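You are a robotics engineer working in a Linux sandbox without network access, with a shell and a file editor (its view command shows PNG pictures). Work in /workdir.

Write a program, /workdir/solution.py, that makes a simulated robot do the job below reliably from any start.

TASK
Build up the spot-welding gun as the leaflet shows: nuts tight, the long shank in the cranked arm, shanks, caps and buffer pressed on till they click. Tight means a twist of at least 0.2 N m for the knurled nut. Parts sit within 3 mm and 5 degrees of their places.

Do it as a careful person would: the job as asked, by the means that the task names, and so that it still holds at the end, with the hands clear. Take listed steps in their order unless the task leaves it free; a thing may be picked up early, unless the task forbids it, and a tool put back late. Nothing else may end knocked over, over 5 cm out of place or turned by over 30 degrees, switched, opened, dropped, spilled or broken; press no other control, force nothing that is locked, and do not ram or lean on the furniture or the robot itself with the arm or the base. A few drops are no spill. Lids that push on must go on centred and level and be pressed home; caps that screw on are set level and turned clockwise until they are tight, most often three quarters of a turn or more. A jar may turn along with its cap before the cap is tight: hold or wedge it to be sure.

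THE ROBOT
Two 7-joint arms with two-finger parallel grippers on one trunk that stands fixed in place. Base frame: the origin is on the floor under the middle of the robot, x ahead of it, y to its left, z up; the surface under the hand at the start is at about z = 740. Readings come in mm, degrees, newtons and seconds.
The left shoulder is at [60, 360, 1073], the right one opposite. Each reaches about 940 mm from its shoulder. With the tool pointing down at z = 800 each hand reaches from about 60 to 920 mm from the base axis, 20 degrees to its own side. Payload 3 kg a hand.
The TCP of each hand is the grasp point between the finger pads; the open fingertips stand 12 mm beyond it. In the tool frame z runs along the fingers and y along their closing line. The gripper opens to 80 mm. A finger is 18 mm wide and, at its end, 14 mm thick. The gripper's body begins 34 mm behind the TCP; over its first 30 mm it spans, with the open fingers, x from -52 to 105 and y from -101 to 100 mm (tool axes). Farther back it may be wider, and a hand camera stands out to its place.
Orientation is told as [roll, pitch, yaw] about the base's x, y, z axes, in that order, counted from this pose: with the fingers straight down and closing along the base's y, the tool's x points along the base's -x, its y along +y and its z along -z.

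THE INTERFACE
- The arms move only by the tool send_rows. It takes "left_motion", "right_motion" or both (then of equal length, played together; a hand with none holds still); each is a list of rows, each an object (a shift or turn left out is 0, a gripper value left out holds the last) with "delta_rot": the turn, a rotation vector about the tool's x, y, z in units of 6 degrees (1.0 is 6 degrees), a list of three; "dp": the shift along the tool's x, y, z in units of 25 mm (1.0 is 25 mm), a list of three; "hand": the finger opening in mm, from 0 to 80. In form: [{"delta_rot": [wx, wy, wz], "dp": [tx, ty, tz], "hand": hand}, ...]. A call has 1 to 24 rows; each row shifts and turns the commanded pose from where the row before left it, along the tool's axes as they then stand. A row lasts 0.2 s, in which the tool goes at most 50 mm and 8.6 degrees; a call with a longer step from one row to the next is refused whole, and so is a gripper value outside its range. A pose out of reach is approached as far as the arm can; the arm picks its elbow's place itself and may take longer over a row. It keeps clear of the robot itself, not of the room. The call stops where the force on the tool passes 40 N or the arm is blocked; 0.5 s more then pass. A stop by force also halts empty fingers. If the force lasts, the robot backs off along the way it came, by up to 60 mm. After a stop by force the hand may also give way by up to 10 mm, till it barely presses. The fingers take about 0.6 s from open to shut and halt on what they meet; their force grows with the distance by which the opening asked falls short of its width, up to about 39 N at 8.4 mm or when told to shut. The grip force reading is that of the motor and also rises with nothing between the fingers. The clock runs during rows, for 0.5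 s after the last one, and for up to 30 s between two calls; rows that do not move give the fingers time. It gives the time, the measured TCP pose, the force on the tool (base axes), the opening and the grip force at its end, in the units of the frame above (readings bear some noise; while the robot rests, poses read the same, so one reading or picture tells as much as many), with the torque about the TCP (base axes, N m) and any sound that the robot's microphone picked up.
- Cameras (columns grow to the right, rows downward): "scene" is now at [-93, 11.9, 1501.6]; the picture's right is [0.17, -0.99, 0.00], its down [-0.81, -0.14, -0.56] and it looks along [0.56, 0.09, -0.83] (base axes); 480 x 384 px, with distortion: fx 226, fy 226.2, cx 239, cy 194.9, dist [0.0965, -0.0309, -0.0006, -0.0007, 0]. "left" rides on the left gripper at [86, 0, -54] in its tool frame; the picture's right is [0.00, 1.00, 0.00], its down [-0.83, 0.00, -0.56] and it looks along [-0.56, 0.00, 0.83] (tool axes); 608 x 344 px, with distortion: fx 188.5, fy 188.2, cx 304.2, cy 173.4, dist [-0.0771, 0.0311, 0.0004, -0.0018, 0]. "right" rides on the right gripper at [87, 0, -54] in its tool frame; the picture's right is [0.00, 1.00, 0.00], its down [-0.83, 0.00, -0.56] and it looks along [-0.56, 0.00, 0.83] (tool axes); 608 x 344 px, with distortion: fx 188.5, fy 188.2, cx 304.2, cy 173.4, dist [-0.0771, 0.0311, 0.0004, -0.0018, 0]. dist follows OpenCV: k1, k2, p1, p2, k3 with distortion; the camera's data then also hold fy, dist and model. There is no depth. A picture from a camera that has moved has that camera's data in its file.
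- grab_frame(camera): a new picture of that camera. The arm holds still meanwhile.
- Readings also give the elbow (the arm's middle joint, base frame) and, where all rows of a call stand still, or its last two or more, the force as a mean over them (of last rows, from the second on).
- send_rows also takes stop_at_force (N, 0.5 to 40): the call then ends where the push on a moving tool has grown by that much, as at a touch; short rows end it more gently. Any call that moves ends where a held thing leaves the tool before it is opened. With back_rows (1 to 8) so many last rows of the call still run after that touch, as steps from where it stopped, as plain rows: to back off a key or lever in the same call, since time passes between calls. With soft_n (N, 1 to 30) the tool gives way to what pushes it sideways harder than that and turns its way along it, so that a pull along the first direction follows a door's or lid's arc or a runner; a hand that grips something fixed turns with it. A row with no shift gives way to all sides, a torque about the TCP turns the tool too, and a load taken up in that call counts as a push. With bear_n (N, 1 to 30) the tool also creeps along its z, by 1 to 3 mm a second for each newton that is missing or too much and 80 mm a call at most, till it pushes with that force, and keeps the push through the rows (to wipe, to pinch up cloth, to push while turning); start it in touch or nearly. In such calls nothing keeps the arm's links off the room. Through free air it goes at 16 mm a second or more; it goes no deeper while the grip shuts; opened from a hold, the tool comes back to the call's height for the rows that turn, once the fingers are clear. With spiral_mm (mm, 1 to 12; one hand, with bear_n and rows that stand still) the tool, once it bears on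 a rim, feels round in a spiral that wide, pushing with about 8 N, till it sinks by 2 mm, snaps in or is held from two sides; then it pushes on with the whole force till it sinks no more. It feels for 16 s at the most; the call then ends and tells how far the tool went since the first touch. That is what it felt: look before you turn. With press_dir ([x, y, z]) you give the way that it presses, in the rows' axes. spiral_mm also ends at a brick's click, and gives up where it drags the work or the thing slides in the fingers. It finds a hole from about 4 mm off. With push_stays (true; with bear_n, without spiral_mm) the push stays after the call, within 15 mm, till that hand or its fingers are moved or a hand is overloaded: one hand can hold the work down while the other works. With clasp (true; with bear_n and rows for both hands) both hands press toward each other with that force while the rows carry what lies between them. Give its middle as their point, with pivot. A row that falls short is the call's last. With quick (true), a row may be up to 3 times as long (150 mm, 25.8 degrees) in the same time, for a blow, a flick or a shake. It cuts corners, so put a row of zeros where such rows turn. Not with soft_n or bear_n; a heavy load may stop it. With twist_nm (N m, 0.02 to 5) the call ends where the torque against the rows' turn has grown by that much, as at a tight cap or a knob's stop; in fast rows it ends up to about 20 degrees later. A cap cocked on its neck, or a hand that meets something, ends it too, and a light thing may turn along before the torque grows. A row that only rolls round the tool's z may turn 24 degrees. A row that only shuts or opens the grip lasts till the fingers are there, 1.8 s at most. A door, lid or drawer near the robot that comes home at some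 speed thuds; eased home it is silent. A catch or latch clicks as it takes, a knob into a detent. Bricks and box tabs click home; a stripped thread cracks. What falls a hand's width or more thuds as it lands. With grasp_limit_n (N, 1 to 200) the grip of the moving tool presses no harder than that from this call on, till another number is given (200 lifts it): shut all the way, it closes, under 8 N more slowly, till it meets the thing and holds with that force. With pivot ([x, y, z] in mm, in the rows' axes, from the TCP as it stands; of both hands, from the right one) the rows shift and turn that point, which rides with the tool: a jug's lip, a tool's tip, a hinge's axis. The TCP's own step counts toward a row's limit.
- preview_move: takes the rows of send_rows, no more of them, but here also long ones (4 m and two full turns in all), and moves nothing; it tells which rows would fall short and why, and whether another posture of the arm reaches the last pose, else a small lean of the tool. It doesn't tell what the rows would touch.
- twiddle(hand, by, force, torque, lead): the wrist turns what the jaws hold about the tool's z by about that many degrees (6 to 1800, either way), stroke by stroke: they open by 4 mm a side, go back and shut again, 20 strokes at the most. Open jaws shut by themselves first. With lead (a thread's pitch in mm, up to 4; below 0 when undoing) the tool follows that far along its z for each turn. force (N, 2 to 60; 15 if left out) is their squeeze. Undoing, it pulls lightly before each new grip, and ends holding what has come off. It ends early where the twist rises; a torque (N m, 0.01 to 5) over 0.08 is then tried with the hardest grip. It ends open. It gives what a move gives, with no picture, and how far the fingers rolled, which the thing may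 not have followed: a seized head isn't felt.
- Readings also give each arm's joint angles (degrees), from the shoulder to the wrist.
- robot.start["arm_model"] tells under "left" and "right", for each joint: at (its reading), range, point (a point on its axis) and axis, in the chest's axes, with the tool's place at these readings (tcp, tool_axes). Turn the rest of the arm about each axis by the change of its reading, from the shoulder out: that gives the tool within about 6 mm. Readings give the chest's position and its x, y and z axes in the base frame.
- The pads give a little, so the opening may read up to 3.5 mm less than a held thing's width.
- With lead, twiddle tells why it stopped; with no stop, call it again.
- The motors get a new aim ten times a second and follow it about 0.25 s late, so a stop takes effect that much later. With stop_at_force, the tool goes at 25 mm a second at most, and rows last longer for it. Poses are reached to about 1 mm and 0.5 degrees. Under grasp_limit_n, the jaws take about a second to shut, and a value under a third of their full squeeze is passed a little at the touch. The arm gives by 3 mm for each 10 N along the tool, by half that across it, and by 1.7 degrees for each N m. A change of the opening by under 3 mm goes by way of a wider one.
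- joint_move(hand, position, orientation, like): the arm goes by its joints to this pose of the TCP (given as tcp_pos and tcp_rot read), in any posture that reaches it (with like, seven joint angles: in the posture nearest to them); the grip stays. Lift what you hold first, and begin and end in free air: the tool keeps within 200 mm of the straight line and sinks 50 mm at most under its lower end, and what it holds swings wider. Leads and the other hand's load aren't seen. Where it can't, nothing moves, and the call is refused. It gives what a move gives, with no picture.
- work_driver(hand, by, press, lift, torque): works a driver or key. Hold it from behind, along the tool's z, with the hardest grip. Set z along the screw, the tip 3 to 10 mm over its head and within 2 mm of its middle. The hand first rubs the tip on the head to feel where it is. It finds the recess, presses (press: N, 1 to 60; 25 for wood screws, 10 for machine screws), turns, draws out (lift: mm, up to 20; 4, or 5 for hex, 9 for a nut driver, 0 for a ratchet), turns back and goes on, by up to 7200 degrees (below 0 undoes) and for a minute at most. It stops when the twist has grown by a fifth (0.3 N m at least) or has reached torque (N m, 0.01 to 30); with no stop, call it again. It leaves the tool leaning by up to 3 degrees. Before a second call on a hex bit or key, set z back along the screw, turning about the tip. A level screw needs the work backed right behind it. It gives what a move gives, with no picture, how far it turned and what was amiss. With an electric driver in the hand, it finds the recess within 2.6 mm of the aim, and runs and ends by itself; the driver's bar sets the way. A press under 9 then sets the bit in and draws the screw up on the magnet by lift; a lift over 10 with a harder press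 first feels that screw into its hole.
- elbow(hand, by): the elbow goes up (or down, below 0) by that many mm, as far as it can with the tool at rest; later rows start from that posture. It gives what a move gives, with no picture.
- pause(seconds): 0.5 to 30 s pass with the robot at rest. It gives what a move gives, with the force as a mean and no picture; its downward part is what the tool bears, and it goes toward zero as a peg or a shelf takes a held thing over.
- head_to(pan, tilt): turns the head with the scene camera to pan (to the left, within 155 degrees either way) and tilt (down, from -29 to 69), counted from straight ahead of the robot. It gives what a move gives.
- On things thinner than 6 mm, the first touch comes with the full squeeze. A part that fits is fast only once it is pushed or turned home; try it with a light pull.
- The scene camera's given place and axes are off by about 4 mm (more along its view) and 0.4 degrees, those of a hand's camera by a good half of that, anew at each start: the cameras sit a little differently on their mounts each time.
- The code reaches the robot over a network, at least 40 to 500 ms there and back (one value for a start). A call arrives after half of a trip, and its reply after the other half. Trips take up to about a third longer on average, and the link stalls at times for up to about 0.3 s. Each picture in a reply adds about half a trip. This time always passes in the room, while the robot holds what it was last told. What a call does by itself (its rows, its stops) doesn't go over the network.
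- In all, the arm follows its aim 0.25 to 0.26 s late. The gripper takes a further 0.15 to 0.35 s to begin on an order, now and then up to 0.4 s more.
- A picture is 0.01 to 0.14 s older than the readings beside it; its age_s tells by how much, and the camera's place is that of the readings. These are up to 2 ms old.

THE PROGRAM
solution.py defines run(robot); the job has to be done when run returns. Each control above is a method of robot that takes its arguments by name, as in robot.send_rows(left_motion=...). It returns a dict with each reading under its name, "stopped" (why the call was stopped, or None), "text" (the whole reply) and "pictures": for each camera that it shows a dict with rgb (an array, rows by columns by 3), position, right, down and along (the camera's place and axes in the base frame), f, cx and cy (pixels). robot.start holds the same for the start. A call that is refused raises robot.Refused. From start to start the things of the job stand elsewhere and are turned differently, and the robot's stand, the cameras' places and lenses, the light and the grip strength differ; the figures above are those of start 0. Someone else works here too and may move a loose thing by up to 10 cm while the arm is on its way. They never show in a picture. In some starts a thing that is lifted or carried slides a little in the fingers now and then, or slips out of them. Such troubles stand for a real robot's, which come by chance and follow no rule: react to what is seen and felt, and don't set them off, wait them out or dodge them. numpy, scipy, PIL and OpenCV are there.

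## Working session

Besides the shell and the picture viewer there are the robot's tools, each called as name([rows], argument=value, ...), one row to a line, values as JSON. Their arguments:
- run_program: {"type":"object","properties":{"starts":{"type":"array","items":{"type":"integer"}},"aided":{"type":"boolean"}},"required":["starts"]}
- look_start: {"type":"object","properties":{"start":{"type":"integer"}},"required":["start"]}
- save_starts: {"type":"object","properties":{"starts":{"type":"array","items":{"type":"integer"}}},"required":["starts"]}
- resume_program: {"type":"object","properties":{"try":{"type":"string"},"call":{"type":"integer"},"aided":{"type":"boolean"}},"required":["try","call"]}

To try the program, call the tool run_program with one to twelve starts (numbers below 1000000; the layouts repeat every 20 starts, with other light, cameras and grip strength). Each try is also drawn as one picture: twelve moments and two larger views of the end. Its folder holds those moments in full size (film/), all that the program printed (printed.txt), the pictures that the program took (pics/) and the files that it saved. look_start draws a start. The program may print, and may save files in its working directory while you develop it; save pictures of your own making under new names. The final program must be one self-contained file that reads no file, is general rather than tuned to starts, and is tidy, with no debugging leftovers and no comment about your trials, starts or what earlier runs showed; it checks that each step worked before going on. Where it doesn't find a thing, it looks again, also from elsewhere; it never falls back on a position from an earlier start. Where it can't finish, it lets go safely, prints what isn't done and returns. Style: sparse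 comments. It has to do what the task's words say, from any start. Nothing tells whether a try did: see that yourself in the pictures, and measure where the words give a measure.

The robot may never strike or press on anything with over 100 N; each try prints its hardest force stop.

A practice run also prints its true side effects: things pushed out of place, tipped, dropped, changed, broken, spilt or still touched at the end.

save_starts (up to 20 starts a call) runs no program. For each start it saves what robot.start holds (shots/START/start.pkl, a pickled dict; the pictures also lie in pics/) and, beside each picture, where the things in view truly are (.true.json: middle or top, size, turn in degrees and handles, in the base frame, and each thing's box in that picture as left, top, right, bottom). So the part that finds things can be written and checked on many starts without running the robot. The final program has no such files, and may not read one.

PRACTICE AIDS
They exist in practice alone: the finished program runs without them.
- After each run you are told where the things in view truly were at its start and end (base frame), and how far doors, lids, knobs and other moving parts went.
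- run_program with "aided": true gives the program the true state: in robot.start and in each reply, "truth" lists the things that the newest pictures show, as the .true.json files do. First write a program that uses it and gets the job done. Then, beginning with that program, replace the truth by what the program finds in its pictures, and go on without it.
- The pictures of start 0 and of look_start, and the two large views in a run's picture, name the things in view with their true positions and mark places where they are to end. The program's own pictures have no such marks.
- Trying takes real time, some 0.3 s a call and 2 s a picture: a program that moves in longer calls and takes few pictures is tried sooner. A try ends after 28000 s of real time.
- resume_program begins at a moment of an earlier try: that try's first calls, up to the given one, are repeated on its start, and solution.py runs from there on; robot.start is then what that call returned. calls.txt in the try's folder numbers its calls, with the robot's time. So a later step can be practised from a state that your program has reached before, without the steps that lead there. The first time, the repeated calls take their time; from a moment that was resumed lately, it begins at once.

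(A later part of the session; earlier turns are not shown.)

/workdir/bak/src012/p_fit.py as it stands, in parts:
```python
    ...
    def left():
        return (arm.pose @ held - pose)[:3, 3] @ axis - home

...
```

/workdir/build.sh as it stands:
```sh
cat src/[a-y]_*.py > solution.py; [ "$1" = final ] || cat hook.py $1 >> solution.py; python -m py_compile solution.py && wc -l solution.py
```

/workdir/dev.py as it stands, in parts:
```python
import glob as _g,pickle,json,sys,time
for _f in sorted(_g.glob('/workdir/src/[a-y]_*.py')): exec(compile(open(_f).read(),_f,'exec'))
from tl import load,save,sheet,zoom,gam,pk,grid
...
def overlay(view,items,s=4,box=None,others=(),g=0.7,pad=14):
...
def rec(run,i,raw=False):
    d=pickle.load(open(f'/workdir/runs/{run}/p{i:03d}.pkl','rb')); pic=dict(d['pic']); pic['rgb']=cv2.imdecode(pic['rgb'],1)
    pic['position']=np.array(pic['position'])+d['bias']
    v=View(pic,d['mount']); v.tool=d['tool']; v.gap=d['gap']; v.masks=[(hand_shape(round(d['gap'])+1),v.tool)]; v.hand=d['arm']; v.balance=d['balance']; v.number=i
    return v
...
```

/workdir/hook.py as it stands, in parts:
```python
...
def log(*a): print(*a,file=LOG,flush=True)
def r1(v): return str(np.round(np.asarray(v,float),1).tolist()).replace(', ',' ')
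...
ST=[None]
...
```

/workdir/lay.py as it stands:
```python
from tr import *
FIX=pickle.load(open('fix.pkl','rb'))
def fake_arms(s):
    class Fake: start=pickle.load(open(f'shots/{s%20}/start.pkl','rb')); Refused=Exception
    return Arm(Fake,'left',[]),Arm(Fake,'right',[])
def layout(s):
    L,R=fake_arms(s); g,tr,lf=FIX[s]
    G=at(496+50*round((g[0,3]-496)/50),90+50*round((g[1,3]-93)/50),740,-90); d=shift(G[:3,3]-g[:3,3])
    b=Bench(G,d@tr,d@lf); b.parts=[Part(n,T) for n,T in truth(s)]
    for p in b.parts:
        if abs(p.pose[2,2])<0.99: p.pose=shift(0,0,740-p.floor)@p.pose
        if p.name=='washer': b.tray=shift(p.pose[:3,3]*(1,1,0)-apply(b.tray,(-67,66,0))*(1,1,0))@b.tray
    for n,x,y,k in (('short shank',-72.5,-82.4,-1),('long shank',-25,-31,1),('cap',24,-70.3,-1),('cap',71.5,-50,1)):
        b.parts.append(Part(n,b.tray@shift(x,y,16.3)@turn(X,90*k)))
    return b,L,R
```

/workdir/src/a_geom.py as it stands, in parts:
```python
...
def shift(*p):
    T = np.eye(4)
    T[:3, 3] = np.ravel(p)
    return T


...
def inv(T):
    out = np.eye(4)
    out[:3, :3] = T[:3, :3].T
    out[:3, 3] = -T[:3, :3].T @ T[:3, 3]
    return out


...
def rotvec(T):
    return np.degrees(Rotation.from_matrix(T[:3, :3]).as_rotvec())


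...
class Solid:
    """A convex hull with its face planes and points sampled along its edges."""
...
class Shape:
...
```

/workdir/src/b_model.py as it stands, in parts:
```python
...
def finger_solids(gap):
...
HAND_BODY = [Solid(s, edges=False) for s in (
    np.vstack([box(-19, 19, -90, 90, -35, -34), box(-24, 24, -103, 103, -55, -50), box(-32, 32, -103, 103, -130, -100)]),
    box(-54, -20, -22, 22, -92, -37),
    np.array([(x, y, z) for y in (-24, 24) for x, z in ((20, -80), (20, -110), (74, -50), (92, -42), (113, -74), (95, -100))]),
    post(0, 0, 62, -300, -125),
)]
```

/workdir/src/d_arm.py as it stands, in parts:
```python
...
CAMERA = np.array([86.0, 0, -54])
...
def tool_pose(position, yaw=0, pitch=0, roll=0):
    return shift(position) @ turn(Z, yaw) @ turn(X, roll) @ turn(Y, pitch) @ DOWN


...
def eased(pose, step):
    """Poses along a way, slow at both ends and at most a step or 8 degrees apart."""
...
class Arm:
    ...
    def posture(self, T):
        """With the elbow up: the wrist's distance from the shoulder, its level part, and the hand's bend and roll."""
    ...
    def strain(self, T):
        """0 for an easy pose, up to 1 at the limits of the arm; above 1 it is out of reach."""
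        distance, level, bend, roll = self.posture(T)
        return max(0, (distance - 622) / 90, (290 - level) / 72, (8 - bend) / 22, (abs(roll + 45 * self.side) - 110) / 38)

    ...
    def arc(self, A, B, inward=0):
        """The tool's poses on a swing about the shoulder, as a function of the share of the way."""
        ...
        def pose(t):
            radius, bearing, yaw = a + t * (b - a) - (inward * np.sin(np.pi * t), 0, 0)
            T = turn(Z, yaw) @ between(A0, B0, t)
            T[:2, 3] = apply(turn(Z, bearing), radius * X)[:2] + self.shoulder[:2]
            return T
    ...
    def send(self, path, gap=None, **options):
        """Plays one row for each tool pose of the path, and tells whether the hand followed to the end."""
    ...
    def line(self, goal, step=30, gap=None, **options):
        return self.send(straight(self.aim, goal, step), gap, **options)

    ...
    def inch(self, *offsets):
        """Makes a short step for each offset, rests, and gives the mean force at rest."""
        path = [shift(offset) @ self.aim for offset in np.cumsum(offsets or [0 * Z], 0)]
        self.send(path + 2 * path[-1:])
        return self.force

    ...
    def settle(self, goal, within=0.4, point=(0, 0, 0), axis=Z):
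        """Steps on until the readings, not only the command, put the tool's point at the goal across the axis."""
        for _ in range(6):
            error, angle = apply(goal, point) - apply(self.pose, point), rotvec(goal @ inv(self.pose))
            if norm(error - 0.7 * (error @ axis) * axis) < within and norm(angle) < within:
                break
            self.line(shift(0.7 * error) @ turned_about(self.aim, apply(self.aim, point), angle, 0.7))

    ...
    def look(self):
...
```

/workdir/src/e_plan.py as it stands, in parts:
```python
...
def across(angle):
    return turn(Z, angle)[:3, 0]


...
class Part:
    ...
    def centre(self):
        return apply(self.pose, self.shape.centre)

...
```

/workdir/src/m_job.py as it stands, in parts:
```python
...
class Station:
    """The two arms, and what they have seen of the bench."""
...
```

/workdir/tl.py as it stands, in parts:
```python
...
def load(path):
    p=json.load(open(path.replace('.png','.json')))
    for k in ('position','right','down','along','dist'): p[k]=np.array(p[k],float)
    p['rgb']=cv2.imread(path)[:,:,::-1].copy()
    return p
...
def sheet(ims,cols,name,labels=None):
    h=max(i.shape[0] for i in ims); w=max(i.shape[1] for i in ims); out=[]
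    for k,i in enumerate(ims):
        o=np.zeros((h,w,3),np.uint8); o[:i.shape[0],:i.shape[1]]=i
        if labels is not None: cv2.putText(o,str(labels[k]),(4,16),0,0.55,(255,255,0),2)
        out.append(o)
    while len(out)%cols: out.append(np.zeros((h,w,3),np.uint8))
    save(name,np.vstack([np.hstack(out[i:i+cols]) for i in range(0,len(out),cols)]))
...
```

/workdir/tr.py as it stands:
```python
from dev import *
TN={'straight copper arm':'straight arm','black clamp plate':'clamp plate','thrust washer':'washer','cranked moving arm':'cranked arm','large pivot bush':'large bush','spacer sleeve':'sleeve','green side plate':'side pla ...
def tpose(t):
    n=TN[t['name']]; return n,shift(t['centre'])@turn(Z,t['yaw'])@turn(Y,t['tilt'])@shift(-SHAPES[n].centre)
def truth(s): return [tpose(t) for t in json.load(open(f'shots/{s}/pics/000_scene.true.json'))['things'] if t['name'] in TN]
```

View /workdir/v/a.png

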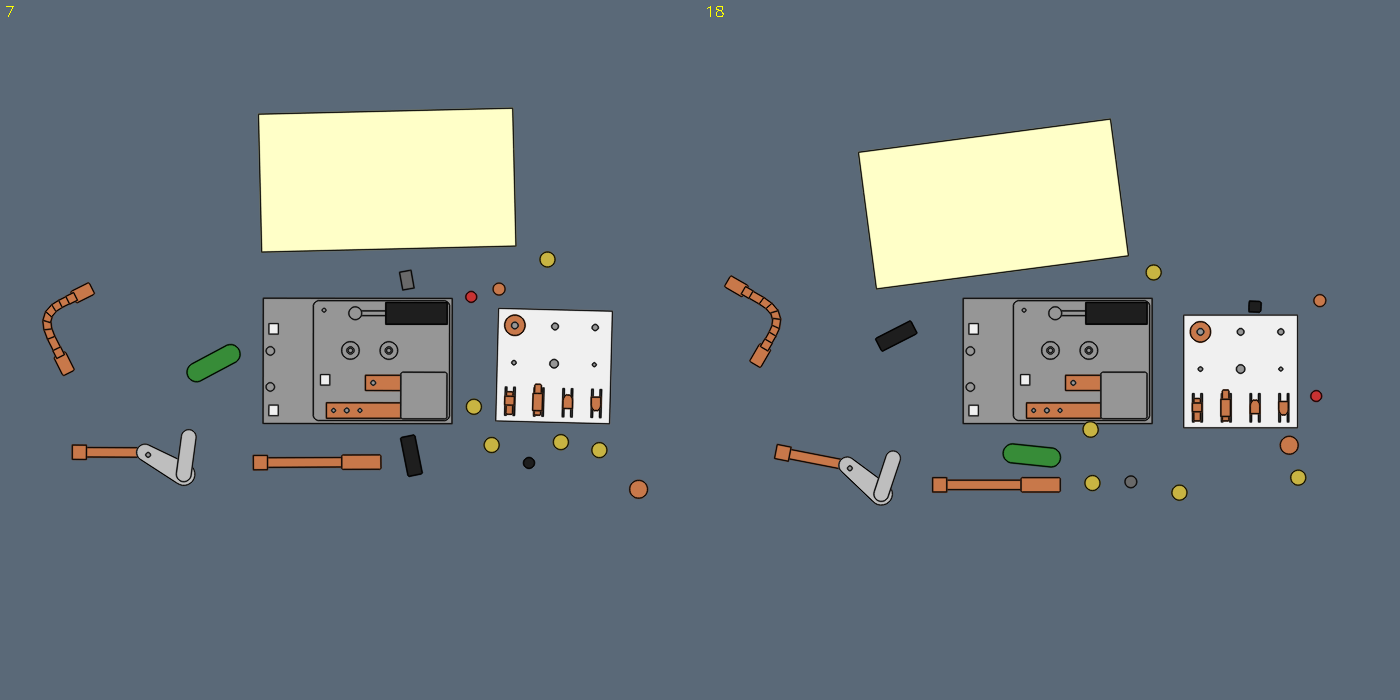

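```bash
cd /workdir && rm -rf /tmp/old && mkdir -p /tmp/old && cp dev.py dry.py lay.py tr.py tl.py fix.pkl /tmp/old/ && ln -s /workdir/shots /tmp/old/shots && sed -i 's#/workdir/src/#/workdir/bak/src012/#' /tmp/old/dev.py && sed -i "s/,'left',\[\])/,'left')/; s/,'right',\[\])/,'right')/" /tmp/old/lay.py && cd /tmp/old && (OMP_NUM_THREADS=1 python dry.py 7 & OMP_NUM_THREADS=1 python dry.py 18; wait); cd /workdir; ls shots/7/pics start0/pics; python - <<'EOF'
import json,glob
for s in (7,18):
    d=json.load(open(glob.glob(f'/workdir/shots/{s}/pics/*scene*.true.json')[0]))
    for t in (d['things'] if isinstance(d,dict) else d): print(s,{k:v for k,v in t.items() if k not in('box',)})
EOF
```

```text
7 25s 4 washer relay 8.7 R-10/0 t0 | **5 sleeve FAIL** | **8 small bush FAIL** | 9 pin 9.5 L-25/0 | 13 shunt relay 9.8 L-25/0 t0 | **15 nut FAIL**
18 101s 3 buffer drag 20.3 r [5, 150] | 3 buffer relay 9.2 R-25/0 t18 6s | 10 side plate drag 7.1 l [-52, 30] 7s
shots/7/pics:
000_left.json
000_left.png
000_left.true.json
000_right.json
000_right.png
000_right.true.json
000_scene.json
000_scene.png
000_scene.true.json

start0/pics:
000_left.json
000_left.png
000_right.json
000_right.png
000_scene.json
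000_scene.png
7 {'name': 'straight copper arm', 'centre': [560.0, 295.0, 750.0], 'size': [214.0, 24.0, 20.0], 'yaw': -90.0, 'tilt': 0, 'foot_top_z': [740.0, 760.0]}
7 {'name': 'black clamp plate', 'centre': [571.0, 138.0, 745.0], 'size': [66.0, 24.0, 10.0], 'yaw': 11.0, 'tilt': 0, 'foot_top_z': [740.0, 750.0]}
7 {'name': 'thrust washer', 'centre': [788.0, -34.0, 757.0], 'size': [34.0, 32.0, 5.0], 'yaw': -91.0, 'tilt': 0, 'foot_top_z': [755.0, 760.0]}
7 {'name': 'cranked moving arm', 'centre': [569.0, 600.0, 760.0], 'size': [208.0, 94.0, 40.0], 'yaw': -90.0, 'tilt': 0, 'foot_top_z': [740.0, 780.0]}
7 {'name': 'large pivot bush', 'centre': [515.0, -240.0, 752.0], 'size': [30.0, 29.0, 24.0], 'yaw': -55.0, 'tilt': 0, 'foot_top_z': [740.0, 764.0]}
7 {'name': 'spacer sleeve', 'centre': [862.0, 146.0, 749.0], 'size': [20.0, 20.0, 30.0], 'yaw': -82.0, 'tilt': 90, 'foot_top_z': [736.0, 762.0]}
7 {'name': 'green side plate', 'centre': [725.0, 468.0, 745.0], 'size': [96.0, 32.0, 10.0], 'yaw': -62.0, 'tilt': 0, 'foot_top_z': [740.0, 750.0]}
7 {'name': 'small link bush', 'centre': [848.0, -8.0, 747.0], 'size': [20.0, 19.0, 14.0], 'yaw': -132.0, 'tilt': 0, 'foot_top_z': [740.0, 754.0]}
7 {'name': 'link pin', 'centre': [835.0, 39.0, 759.0], 'size': [18.0, 18.0, 38.0], 'yaw': 131.0, 'tilt': 0, 'foot_top_z': [740.0, 778.0]}
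7 {'name': 'braided copper shunt', 'centre': [782.0, 697.0, 747.0], 'size': [121.0, 109.0, 19.0], 'yaw': -154.0, 'tilt': 0, 'foot_top_z': [737.0, 757.0]}
7 {'name': 'knurled nut', 'centre': [589.0, 4.0, 747.0], 'size': [26.0, 25.0, 15.0], 'yaw': -76.0, 'tilt': 0, 'foot_top_z': [740.0, 755.0]}
7 {'name': 'knurled nut', 'centre': [652.0, 34.0, 747.0], 'size': [26.0, 25.0, 15.0], 'yaw': -75.0, 'tilt': 0, 'foot_top_z': [740.0, 755.0]}
7 {'name': 'knurled nut', 'centre': [580.0, -175.0, 747.0], 'size': [26.0, 25.0, 15.0], 'yaw': 11.0, 'tilt': 0, 'foot_top_z': [740.0, 755.0]}
7 {'name': 'knurled nut', 'centre': [897.0, -89.0, 747.0], 'size': [26.0, 25.0, 15.0], 'yaw': 107.0, 'tilt': 0, 'foot_top_z': [740.0, 755.0]}
7 {'name': 'knurled nut', 'centre': [593.0, -111.0, 747.0], 'size': [26.0, 25.0, 15.0], 'yaw': -168.0, 'tilt': 0, 'foot_top_z': [740.0, 755.0]}
7 {'name': 'rubber buffer', 'centre': [559.0, -58.0, 749.0], 'size': [18.0, 18.0, 19.0], 'yaw': -44.0, 'tilt': 0, 'foot_top_z': [740.0, 759.0]}
18 {'name': 'straight copper arm', 'centre': [372.0, 230.0, 750.0], 'size': [214.0, 24.0, 20.0], 'yaw': -90.0, 'tilt': 0, 'foot_top_z': [740.0, 760.0]}
18 {'name': 'black clamp plate', 'centre': [620.0, 397.0, 745.0], 'size': [66.0, 24.0, 10.0], 'yaw': -63.0, 'tilt': 0, 'foot_top_z': [740.0, 750.0]}
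18 {'name': 'thrust washer', 'centre': [627.0, -110.0, 757.0], 'size': [34.0, 32.0, 5.0], 'yaw': -90.0, 'tilt': 0, 'foot_top_z': [755.0, 760.0]}
18 {'name': 'cranked moving arm', 'centre': [400.0, 498.0, 760.0], 'size': [208.0, 94.0, 40.0], 'yaw': -101.0, 'tilt': 0, 'foot_top_z': [740.0, 780.0]}
18 {'name': 'large pivot bush', 'centre': [438.0, -258.0, 752.0], 'size': [30.0, 29.0, 24.0], 'yaw': 106.0, 'tilt': 0, 'foot_top_z': [740.0, 764.0]}
18 {'name': 'spacer sleeve', 'centre': [377.0, 6.0, 755.0], 'size': [20.0, 20.0, 30.0], 'yaw': 169.0, 'tilt': 0, 'foot_top_z': [740.0, 770.0]}
18 {'name': 'green side plate', 'centre': [421.0, 171.0, 745.0], 'size': [96.0, 32.0, 10.0], 'yaw': -96.0, 'tilt': 0, 'foot_top_z': [740.0, 750.0]}
18 {'name': 'small link bush', 'centre': [679.0, -309.0, 747.0], 'size': [20.0, 19.0, 14.0], 'yaw': 54.0, 'tilt': 0, 'foot_top_z': [740.0, 754.0]}
18 {'name': 'link pin', 'centre': [520.0, -303.0, 759.0], 'size': [18.0, 18.0, 38.0], 'yaw': 9.0, 'tilt': 0, 'foot_top_z': [740.0, 778.0]}
18 {'name': 'braided copper shunt', 'centre': [644.0, 648.0, 747.0], 'size': [121.0, 109.0, 19.0], 'yaw': 60.0, 'tilt': 0, 'foot_top_z': [737.0, 757.0]}
18 {'name': 'knurled nut', 'centre': [359.0, -75.0, 747.0], 'size': [26.0, 25.0, 15.0], 'yaw': -160.0, 'tilt': 0, 'foot_top_z': [740.0, 755.0]}
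18 {'name': 'knurled nut', 'centre': [726.0, -32.0, 747.0], 'size': [26.0, 25.0, 15.0], 'yaw': 129.0, 'tilt': 0, 'foot_top_z': [740.0, 755.0]}
18 {'name': 'knurled nut', 'centre': [375.0, 70.0, 747.0], 'size': [26.0, 25.0, 15.0], 'yaw': -38.0, 'tilt': 0, 'foot_top_z': [740.0, 755.0]}
18 {'name': 'knurled nut', 'centre': [464.0, 73.0, 748.0], 'size': [26.0, 25.0, 15.0], 'yaw': 12.0, 'tilt': 7, 'foot_top_z': [739.0, 758.0]}
18 {'name': 'knurled nut', 'centre': [384.0, -273.0, 747.0], 'size': [26.0, 25.0, 15.0], 'yaw': -91.0, 'tilt': 0, 'foot_top_z': [740.0, 755.0]}
18 {'name': 'rubber buffer', 'centre': [669.0, -201.0, 749.0], 'size': [18.0, 18.0, 19.0], 'yaw': -92.0, 'tilt': 87, 'foot_top_z': [737.0, 761.0]}
```

```bash
cd /workdir && head -c 600 x1.py x2.py x3.py | grep -v "^$" | head -50; cat xlib.py | head -40; ls runs/00*/ | head -60
```

```text
==> x1.py <==
def run(robot):
    x=X(robot)
    n=np.array([-0.85,0,0.524]); up=np.array([0.524,0,0.85]); o0=np.array([628.,144,740])
    R=rpy(0,-41,0)
    o=x.move('left',[560,144,1060],rpy(0,0,0)); print(o['text']); print(o.keys())
    first=True
    for v,ys in ((228,(150,50,-50,-150)),(140,(-150,-50,50,150)),(62,(150,50,-50,-150))):
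        for y in ys:
            c=o0+up*v+n*112+[0,y,0]
            x.cam_to('left',c,R)
            p=x.pic('left')
            if first: print(x.last['text']); first=False
    x.move('left',[480,0,1000],rpy(0,0,0))
    for y in (-10,80,170,240):
        for xx in (420,5
==> x2.py <==
def run(robot):
    x=X(robot)
    def view(h,tag,T,yaw,pitch,dist,**k):
        p,R=look_pose(T,yaw,pitch,dist,**k)
        p0,Ra=x.pose(h)
        x.send(h,x.rows(p0,Ra,p,R)+[{}])
        pic=x.pic(h); x.n+=1
        pickle.dump((tag,h,pic,x.pose(h),x.last[h+'_finger_gap']),open(f'p{x.n:03d}.pkl','wb'))
    h='left'
    x.move(h,[480,200,950],rpy(0,0,0))
    for i in range(4):
        o=x.send(h,[{}]); print('still',o['left_tcp_pos'],o['left_tcp_rot'])
    for d in (0.5,0.5,0.5,0.5,-0.5,-0.5,-0.5,-0.5,2,2,-2,-2,20,-20,20,-20):
        o=x.send(h,[{'dp':[0,d/25,0]}]); print('step',d,o['left_t
==> x3.py <==
def run(robot):
    x=X(robot); h='left'
    def rec(tag):
        o=x.upd(x.r.grab_frame(camera=h)); x.n+=1
        if x.n==1: print(o.keys())
        pickle.dump((tag,h,o['pictures'][h],x.pose(h),x.last['left_joint angles'],x.last['left_elbow']),open(f'p{x.n:03d}.pkl','wb'))
    x.move(h,[480,100,860],rpy(0,0,0)); rec((0,0,0))
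    for d in [(0,.5,0)]*3+[(0,-.5,0)]*3+[(.7,0,0)]*3+[(-.7,0,0)]*3+[(0,0,5),(0,0,5),(0,0,-5),(0,0,-5)]:
        x.send(h,[{'dp':[a/25 for a in d]}]); rec(d)
    for d in ((0,.5,0),(0,.5,0),(.5,0,0),(-.5,0,0),(0,0,0),(0,0,0)):
        x.send(h,[{'dp':[d[0]/25,d[1]/25,-.
import numpy as np, cv2, pickle, time
from scipy.spatial.transform import Rotation as Rot
np.set_printoptions(precision=1,suppress=True,linewidth=160)
R0=np.diag([-1.,1,-1])
def rpy(r,p,y): return Rot.from_euler('xyz',[r,p,y],degrees=True).as_matrix()@R0
def to_rpy(R): return Rot.from_matrix(R@R0.T).as_euler('xyz',degrees=True)
class X:
    def __init__(s,robot):
        s.r=robot; s.last=dict(robot.start); s.n=0
    def upd(s,o):
        s.last.update(o); return o
    def pose(s,h): return np.array(s.last[h+'_tcp_pos'],float),rpy(*s.last[h+'_tcp_rot'])
    def rows(s,p0,Ra,p1,Rb,gap=None,step=40,ang=8):
        rv=Rot.from_matrix(Ra.T@Rb).as_rotvec()
        n=max(1,int(np.ceil(max(np.linalg.norm(p1-p0)/step,np.degrees(np.linalg.norm(rv))/ang))))
        out=[]
        for i in range(n):
            Ri=Ra@Rot.from_rotvec(rv*i/n).as_matrix()
            row={'dp':(Ri.T@(p1-p0)/n/25).tolist(),'delta_rot':(np.degrees(rv)/n/6).tolist()}
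            if gap is not None: row['hand']=float(gap)
            out.append(row)
        return out
    def send(s,h,rows,**kw):
        for i in range(0,len(rows),24):
            o=s.upd(s.r.send_rows(**{h+'_motion':rows[i:i+24]},**kw))
            if o['stopped']: print('  stopped:',o['stopped']); break
        return o
    def move(s,h,p,R=None,gap=None,step=40,ang=8,**kw):
        p0,Ra=s.pose(h); p=np.array(p,float)
        if R is None: R=Ra
        o=s.send(h,s.rows(p0,Ra,p,R,gap,step,ang),**kw)
        p1,Rb=s.pose(h)
        print('move',h,p,'err',p1-p,'ang',np.round(np.degrees(Rot.from_matrix(Rb@R.T).as_rotvec()),2).tolist(),'F',o[h+'_force'],'t',o['clock'],list(o['pictures']))
        return o
    def cam_to(s,h,c,R,**kw):
        return s.move(h,np.array(c)-R@np.array([86,0,-54.]),R,**kw)
    def pic(s,h):
        o=s.upd(s.r.grab_frame(camera=h)); return o['pictures'][h]
def look_pose(T,yaw,pitch,dist,off=12,roll=0):
    R=Rot.from_euler('z',yaw,degrees=True).as_matrix()@rpy(roll,pitch,0)
runs/002_start5/:
pics

runs/003_start0/:
calls.txt
film.png
printed.txt
solution.py

runs/004_start0/:
calls.txt
film.png
p001.pkl
p002.pkl
p003.pkl
p004.pkl
p005.pkl
p006.pkl
p007.pkl
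p008.pkl
p009.pkl
p010.pkl
p011.pkl
p012.pkl
p013.pkl
p014.pkl
p015.pkl
p016.pkl
p017.pkl
p018.pkl
p019.pkl
p020.pkl
p021.pkl
p022.pkl
p023.pkl
p024.pkl
p025.pkl
p026.pkl
p027.pkl
p028.pkl
p029.pkl
p030.pkl
p031.pkl
p032.pkl
p033.pkl
p034.pkl
p035.pkl
p036.pkl
p037.pkl
p038.pkl
p039.pkl
p040.pkl
p041.pkl
p042.pkl
p043.pkl
p044.pkl
p045.pkl
p046.pkl
p047.pkl
p048.pkl
```

```bash
cd /workdir && cat > x8.py <<'EOF'
def _run(robot):
    st=Station(robot); L,R=st.arms; st.bench=SimpleNamespace(outline=None); ST[0]=st
    def go(a,T,g=None): a.send(eased(a.arc(a.aim,T),40),g)
    go(R,tool_pose((450,-350,1040),0))
    go(L,tool_pose((480,120,960),0),30)
    T=tool_pose((0,0,0),90,40); T[:3,3]=np.array((480,-130,985))-T[:3,:3]@CAMERA
    if T[1,2]<0: T=tool_pose((0,0,0),90,-40); T[:3,3]=np.array((480,-130,985))-T[:3,:3]@CAMERA
    log(T, R.strain(T)); go(R,T,80)
    out=[]
    for yaw in (0,45,90,-45,-90,-135,-180):
        go(L,tool_pose((480,120,960),yaw),30); L.settle(tool_pose((480,120,960),yaw)); R.look(); out.append(L.pose)
    pickle.dump(out,open('left.pkl','wb'))
    go(R,tool_pose((350,-450,1040),0)); go(L,tool_pose((560,400,1000),0))
    for pitch in (0,15):
      for r in (760,775,785,792,798,803,808):
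        T=tool_pose(L.shoulder*(1,1,0)+(r+(50 if pitch else 0))*across(20)+(0,0,800+15),20,pitch)
        if pitch and T[0,2]<0: T=tool_pose(T[:3,3],20,-pitch)
        go(L,T); L.inch(); log('REACH',r,r1(L.posture(T)),r1((L.pose-T)[:3,3]),r1(rotvec(L.pose@inv(T))),r1(L.force),L.reply['stopped'],r1(L.joints))
        L.line(shift(0,0,-20)@T,5); L.inch(); log('   down',r1(L.posture(L.aim)),r1((L.pose-shift(0,0,-20)@T)[:3,3]),r1(L.force),L.reply['stopped'])
EOF
sh build.sh x8.py; python - <<'EOF'
from lay import *
b,L,R=layout(0)
for r in (760,860): print(L.shoulder+r*across(20))
print(b.leaflet[:3,3],[ (p.name,p.centre.round()) for p in b.parts if p.centre[1]>400])
EOF
```

```text
2253 solution.py
[ 773.97  619.94 1072.9 ]
[ 867.94  654.14 1072.9 ]
[638. 149. 740.] [('cranked arm', array([482., 562., 760.]))]
```

run_program(starts=[0], aided=true)

```text
start 0: the program ran to its end; ended at 122 s after 95 calls; force stops 0; side effects: none; picture: runs/014_start0/film.png
truly, at the start (base frame, mm): straight copper arm middle [257.0, 215.0, 750.0], turned -83.0 degrees; black clamp plate middle [352.0, 302.0, 745.0], turned -92.0 degrees; thrust washer middle [599.0, -163.0, 757.0], turned -87.0 degrees; cranked moving arm middle [482.0, 562.0, 760.0], turned -139.0 degrees; large pivot bush middle [502.0, -93.0, 752.0], turned -97.0 degrees; spacer sleeve middle [337.0, -248.0, 755.0], turned -38.0 degrees; green side plate middle [331.0, 111.0, 745.0], turned -83.0 degrees; small link bush middle [601.0, -211.0, 755.0], turned 175.0 degrees; link pin middle [274.0, -68.0, 759.0], turned 153.0 degrees; braided copper shunt middle [485.0, 353.0, 747.0], turned 166.0 degrees; knurled nut middle [248.0, 62.0, 747.0], turned 168.0 degrees; knurled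 nut middle [275.0, -273.0, 747.0], turned 76.0 degrees; knurled nut middle [268.0, -182.0, 747.0], turned 166.0 degrees; knurled nut middle [373.0, -184.0, 747.0], turned 78.0 degrees; knurled nut middle [331.0, 12.0, 747.0], turned 138.0 degrees; rubber buffer middle [395.0, -393.0, 749.0], turned 71.0 degrees
truly, at the end (base frame, mm): straight copper arm middle [257.0, 215.0, 750.0], turned -83.0 degrees; black clamp plate middle [352.0, 302.0, 745.0], turned -92.0 degrees; thrust washer middle [599.0, -163.0, 757.0], turned -87.0 degrees; cranked moving arm middle [482.0, 562.0, 760.0], turned -139.0 degrees; large pivot bush middle [502.0, -93.0, 752.0], turned -97.0 degrees; spacer sleeve middle [337.0, -248.0, 755.0], turned -38.0 degrees; green side plate middle [331.0, 111.0, 745.0], turned -83.0 degrees; small link bush middle [601.0, -211.0, 755.0], turned 175.0 degrees; link pin middle [274.0, -68.0, 759.0], turned 153.0 degrees; braided copper shunt middle [485.0, 353.0, 747.0], turned 166.0 degrees; knurled nut middle [248.0, 62.0, 747.0], turned 168.0 degrees; knurled nut middle [275.0, -273.0, 747.0], turned 76.0 degrees; knurled nut middle [268.0, -182.0, 747.0], turned 166.0 degrees; knurled nut middle [373.0, -184.0, 747.0], turned 78.0 degrees; knurled nut middle [331.0, 12.0, 747.0], turned 138.0 degrees; rubber buffer middle [395.0, -393.0, 749.0], turned 71.0 degrees
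```

```bash
cd /workdir && grep -A0 "REACH\|   down" runs/014_start0/log.txt; cat > /tmp/g.py <<'EOF'
import sys; sys.path.insert(0,'/workdir')
from dev import *
P=pickle.load(open('/workdir/runs/014_start0/left.pkl','rb')); H=Shape([Solid(s.points) for s in finger_solids(30)+HAND_BODY[:3]]); ims=[]
for i in (1,2,3,4,5,7):
    v=rec('014_start0',i); v.masks=[]; ims.append(overlay(v,[(H,P[i-1])],3,np.array((200,30,410,200)),g=0.6))
sheet(ims,3,'v/a.png',[str(i) for i in range(6)])
EOF
python /tmp/g.py
```

```text
REACH 760 [673.9 672.0 46.9 0.0] [1.2 0.4 -1.4] [-0.1 0.2 -0.1] [0.2 0.2 0.1] None [-14.0 58.2 -9.1 66.9 9.3 55.8 -4.3]
--
   down [675.8 672.2 46.3 -0.1] [-0.6 0.2 0.3] [-0.3 0.5 0.1] None
--
REACH 775 [688.9 687.0 48.8 0.0] [-0.5 0.5 0.1] [0.0 -0.3 -0.1] [-0.4 -0.2 -0.1] None [-14.7 61.2 -8.9 61.1 9.2 58.0 -4.0]
--
   down [689.7 686.0 47.9 -0.1] [-0.7 0.2 0.4] [0.6 -0.5 -0.8] None
--
REACH 785 [698.9 697.0 50.2 0.0] [-0.7 -0.3 0.3] [-0.1 0.2 0.4] [-0.2 -0.2 0.3] None [-15.2 64.8 -8.8 54.3 9.1 61.7 -3.0]
--
   down [701.4 697.8 49.9 -0.0] [0.7 0.0 0.3] [0.3 -0.4 0.2] None
--
REACH 792 [705.8 704.0 51.3 0.0] [0.7 -2.0 -0.3] [-0.1 0.2 -0.1] [0.3 0.0 -0.5] None [-15.6 67.9 -8.6 48.6 8.8 64.2 -2.9]
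--
   down [706.7 703.1 50.6 -0.1] [-0.9 0.9 -0.4] [0.2 -0.1 0.7] None
--
REACH 798 [711.8 710.0 52.4 0.0] [-1.2 -0.5 -1.3] [0.1 -0.3 -0.1] [0.7 0.6 -0.1] None [-16.1 69.6 -8.4 45.6 8.7 65.0 -2.9]
--
   down [714.2 710.7 52.4 0.1] [0.7 0.7 0.9] [0.5 0.3 -0.9] None
--
REACH 803 [716.8 715.0 53.6 0.0] [0.2 0.8 0.2] [-0.0 0.1 0.2] [0.0 -0.1 0.1] None [-17.1 75.0 -8.3 35.2 8.4 70.2 -1.9]
--
   down [718.6 715.1 53.8 0.1] [-0.2 0.2 0.0] [-1.6 0.4 0.2] None
--
REACH 808 [721.8 720.0 54.5 0.0] [-1.9 -0.9 -0.5] [0.0 -0.1 -0.3] [-0.5 0.5 0.2] None [-18.0 80.7 -7.8 24.7 7.9 74.7 -1.7]
--
   down [719.5 717.6 54.5 -0.3] [-2.3 -0.9 17.6] [-0.4 -0.6 0.0] None
--
REACH 760 [676.3 671.4 35.2 0.0] [0.1 -0.4 0.0] [-0.1 0.2 0.2] [-0.2 -0.1 -1.1] None [-18.7 60.4 -1.9 66.6 2.3 38.2 -0.9]
--
   down [679.4 672.1 34.6 0.1] [0.4 0.4 1.3] [0.1 0.6 0.6] None
--
REACH 775 [691.2 686.4 38.0 0.0] [0.7 -1.4 0.9] [0.0 -0.3 0.2] [0.3 0.1 0.8] None [-18.8 64.1 -1.8 59.7 2.4 40.9 -0.8]
--
   down [693.5 686.0 37.0 -0.0] [0.4 0.5 -0.2] [-0.3 -0.4 -0.6] None
--
REACH 785 [701.1 696.4 40.2 0.0] [0.6 0.8 0.7] [-0.2 0.2 0.2] [-0.4 0.4 0.5] None [-19.0 68.1 -1.9 51.9 2.3 45.2 -0.7]
--
   down [704.0 696.7 39.8 0.1] [-0.0 -0.2 -0.6] [-0.7 -0.3 0.0] None
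--
REACH 792 [708.0 703.4 42.0 0.0] [-0.5 0.9 -0.6] [-0.0 -0.2 -0.1] [0.7 -0.6 0.2] None [-19.2 70.4 -1.8 48.0 2.3 46.4 -1.1]
--
   down [710.0 702.8 41.3 -0.1] [-0.4 -0.5 0.3] [0.1 0.4 0.3] None
--
REACH 798 [714.0 709.4 43.9 0.0] [0.1 0.1 -1.0] [-0.0 -0.2 -0.1] [0.3 0.1 0.0] None [-19.2 74.0 -1.8 41.5 2.3 49.4 -0.9]
--
   down [717.2 710.1 44.4 0.1] [0.4 0.6 -0.3] [0.0 -0.2 -0.2] None
--
REACH 803 [719.0 714.4 46.7 0.0] [0.0 -0.6 -0.7] [-0.1 0.2 0.3] [0.2 -0.6 -1.1] None [-19.3 80.5 -2.0 29.2 2.1 55.5 -0.1]
--
   down [720.2 713.1 45.8 -0.2] [-1.7 -0.1 0.2] [-0.8 0.6 -0.1] None
--
REACH 808 [723.9 719.4 46.8 0.0] [-6.4 -1.9 -19.8] [0.1 -0.2 -0.2] [-0.3 -0.5 -0.3] None [-19.6 84.7 -1.7 24.4 1.9 55.7 -0.6]
--
   down [719.3 712.2 45.7 -0.3] [-6.4 -1.9 0.2] [-0.1 0.1 0.2] None
```

View /workdir/v/a.png

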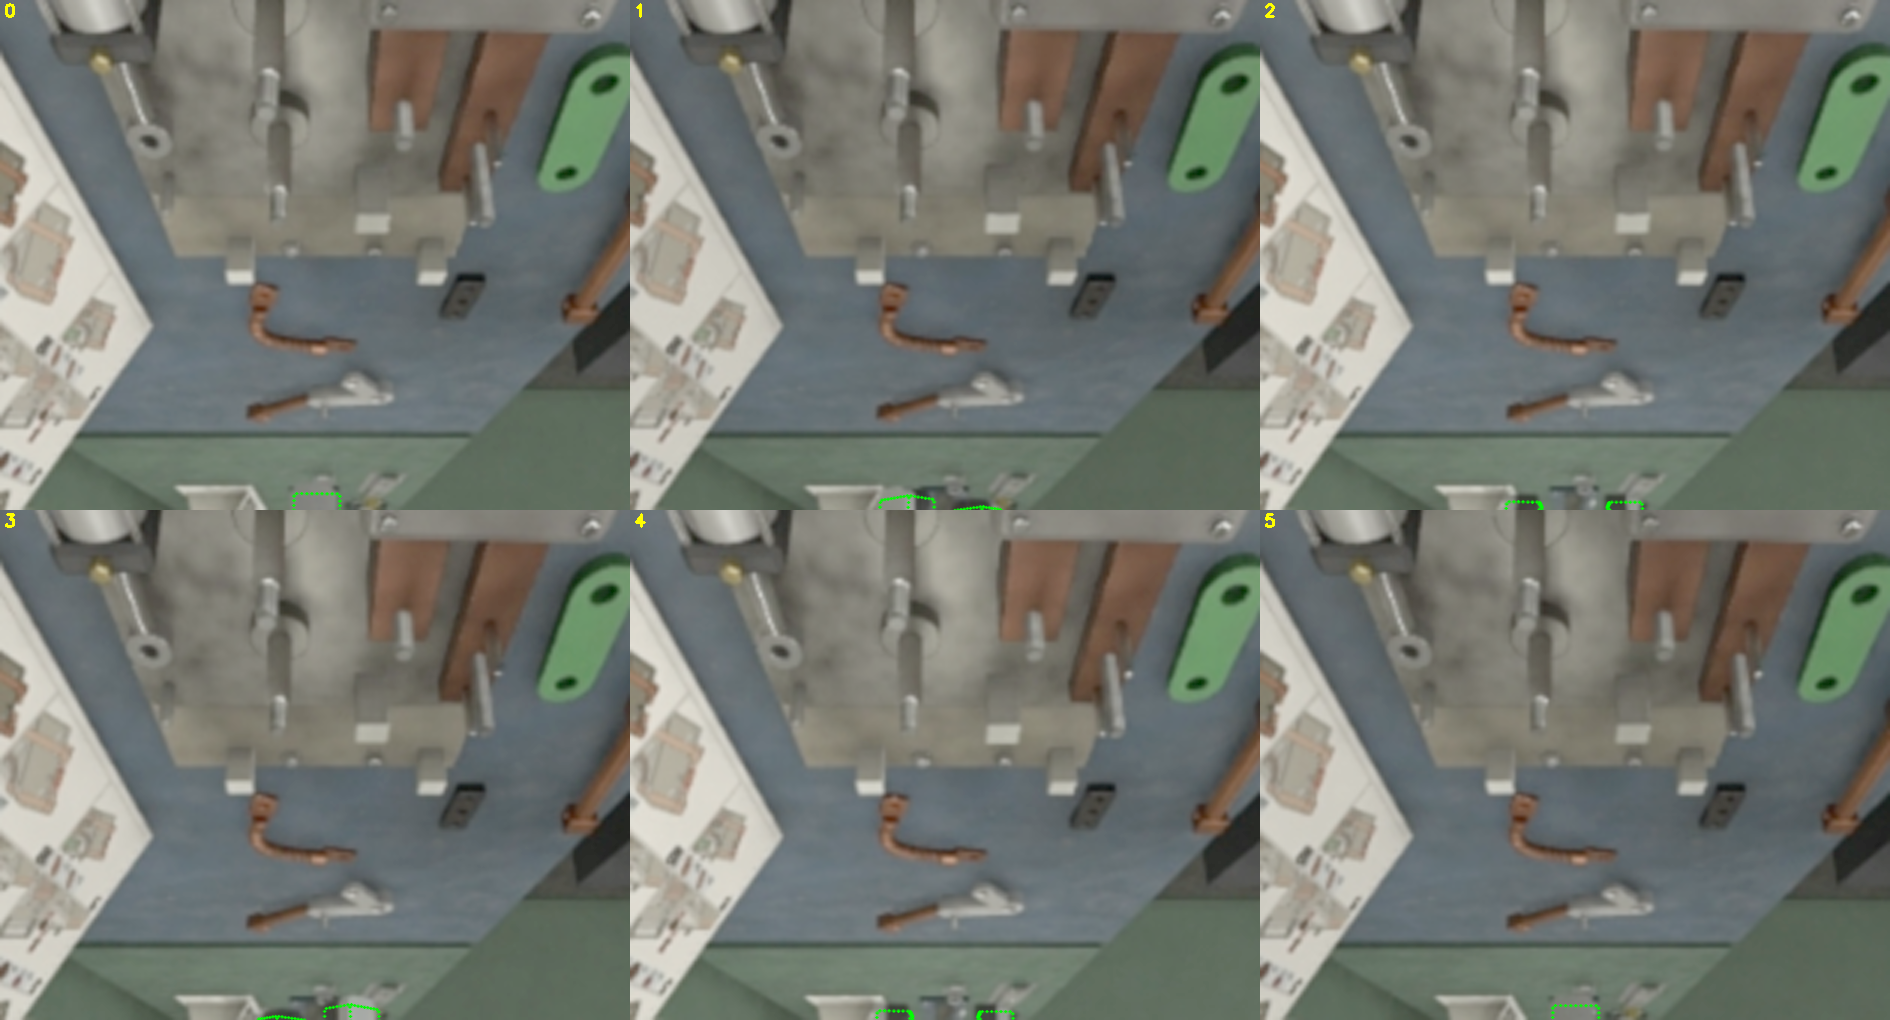

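```bash
cd /workdir && cat > /tmp/g.py <<'EOF'
import sys; sys.path.insert(0,'/workdir')
from dev import *
P=pickle.load(open('/workdir/runs/014_start0/left.pkl','rb')); H=Shape([Solid(s.points) for s in finger_solids(30)+HAND_BODY[:3]]); ims=[]
for i in (1,2,3,7):
    v=rec('014_start0',i); v.masks=[]; ims.append(overlay(v,[(H,P[i-1])],4,np.array((190,190,420,344)),g=0.6)[::-1,::-1].copy())
sheet(ims,2,'v/a.png',[str(i) for i in range(4)])
EOF
python /tmp/g.py
```

```text
(no output)
```

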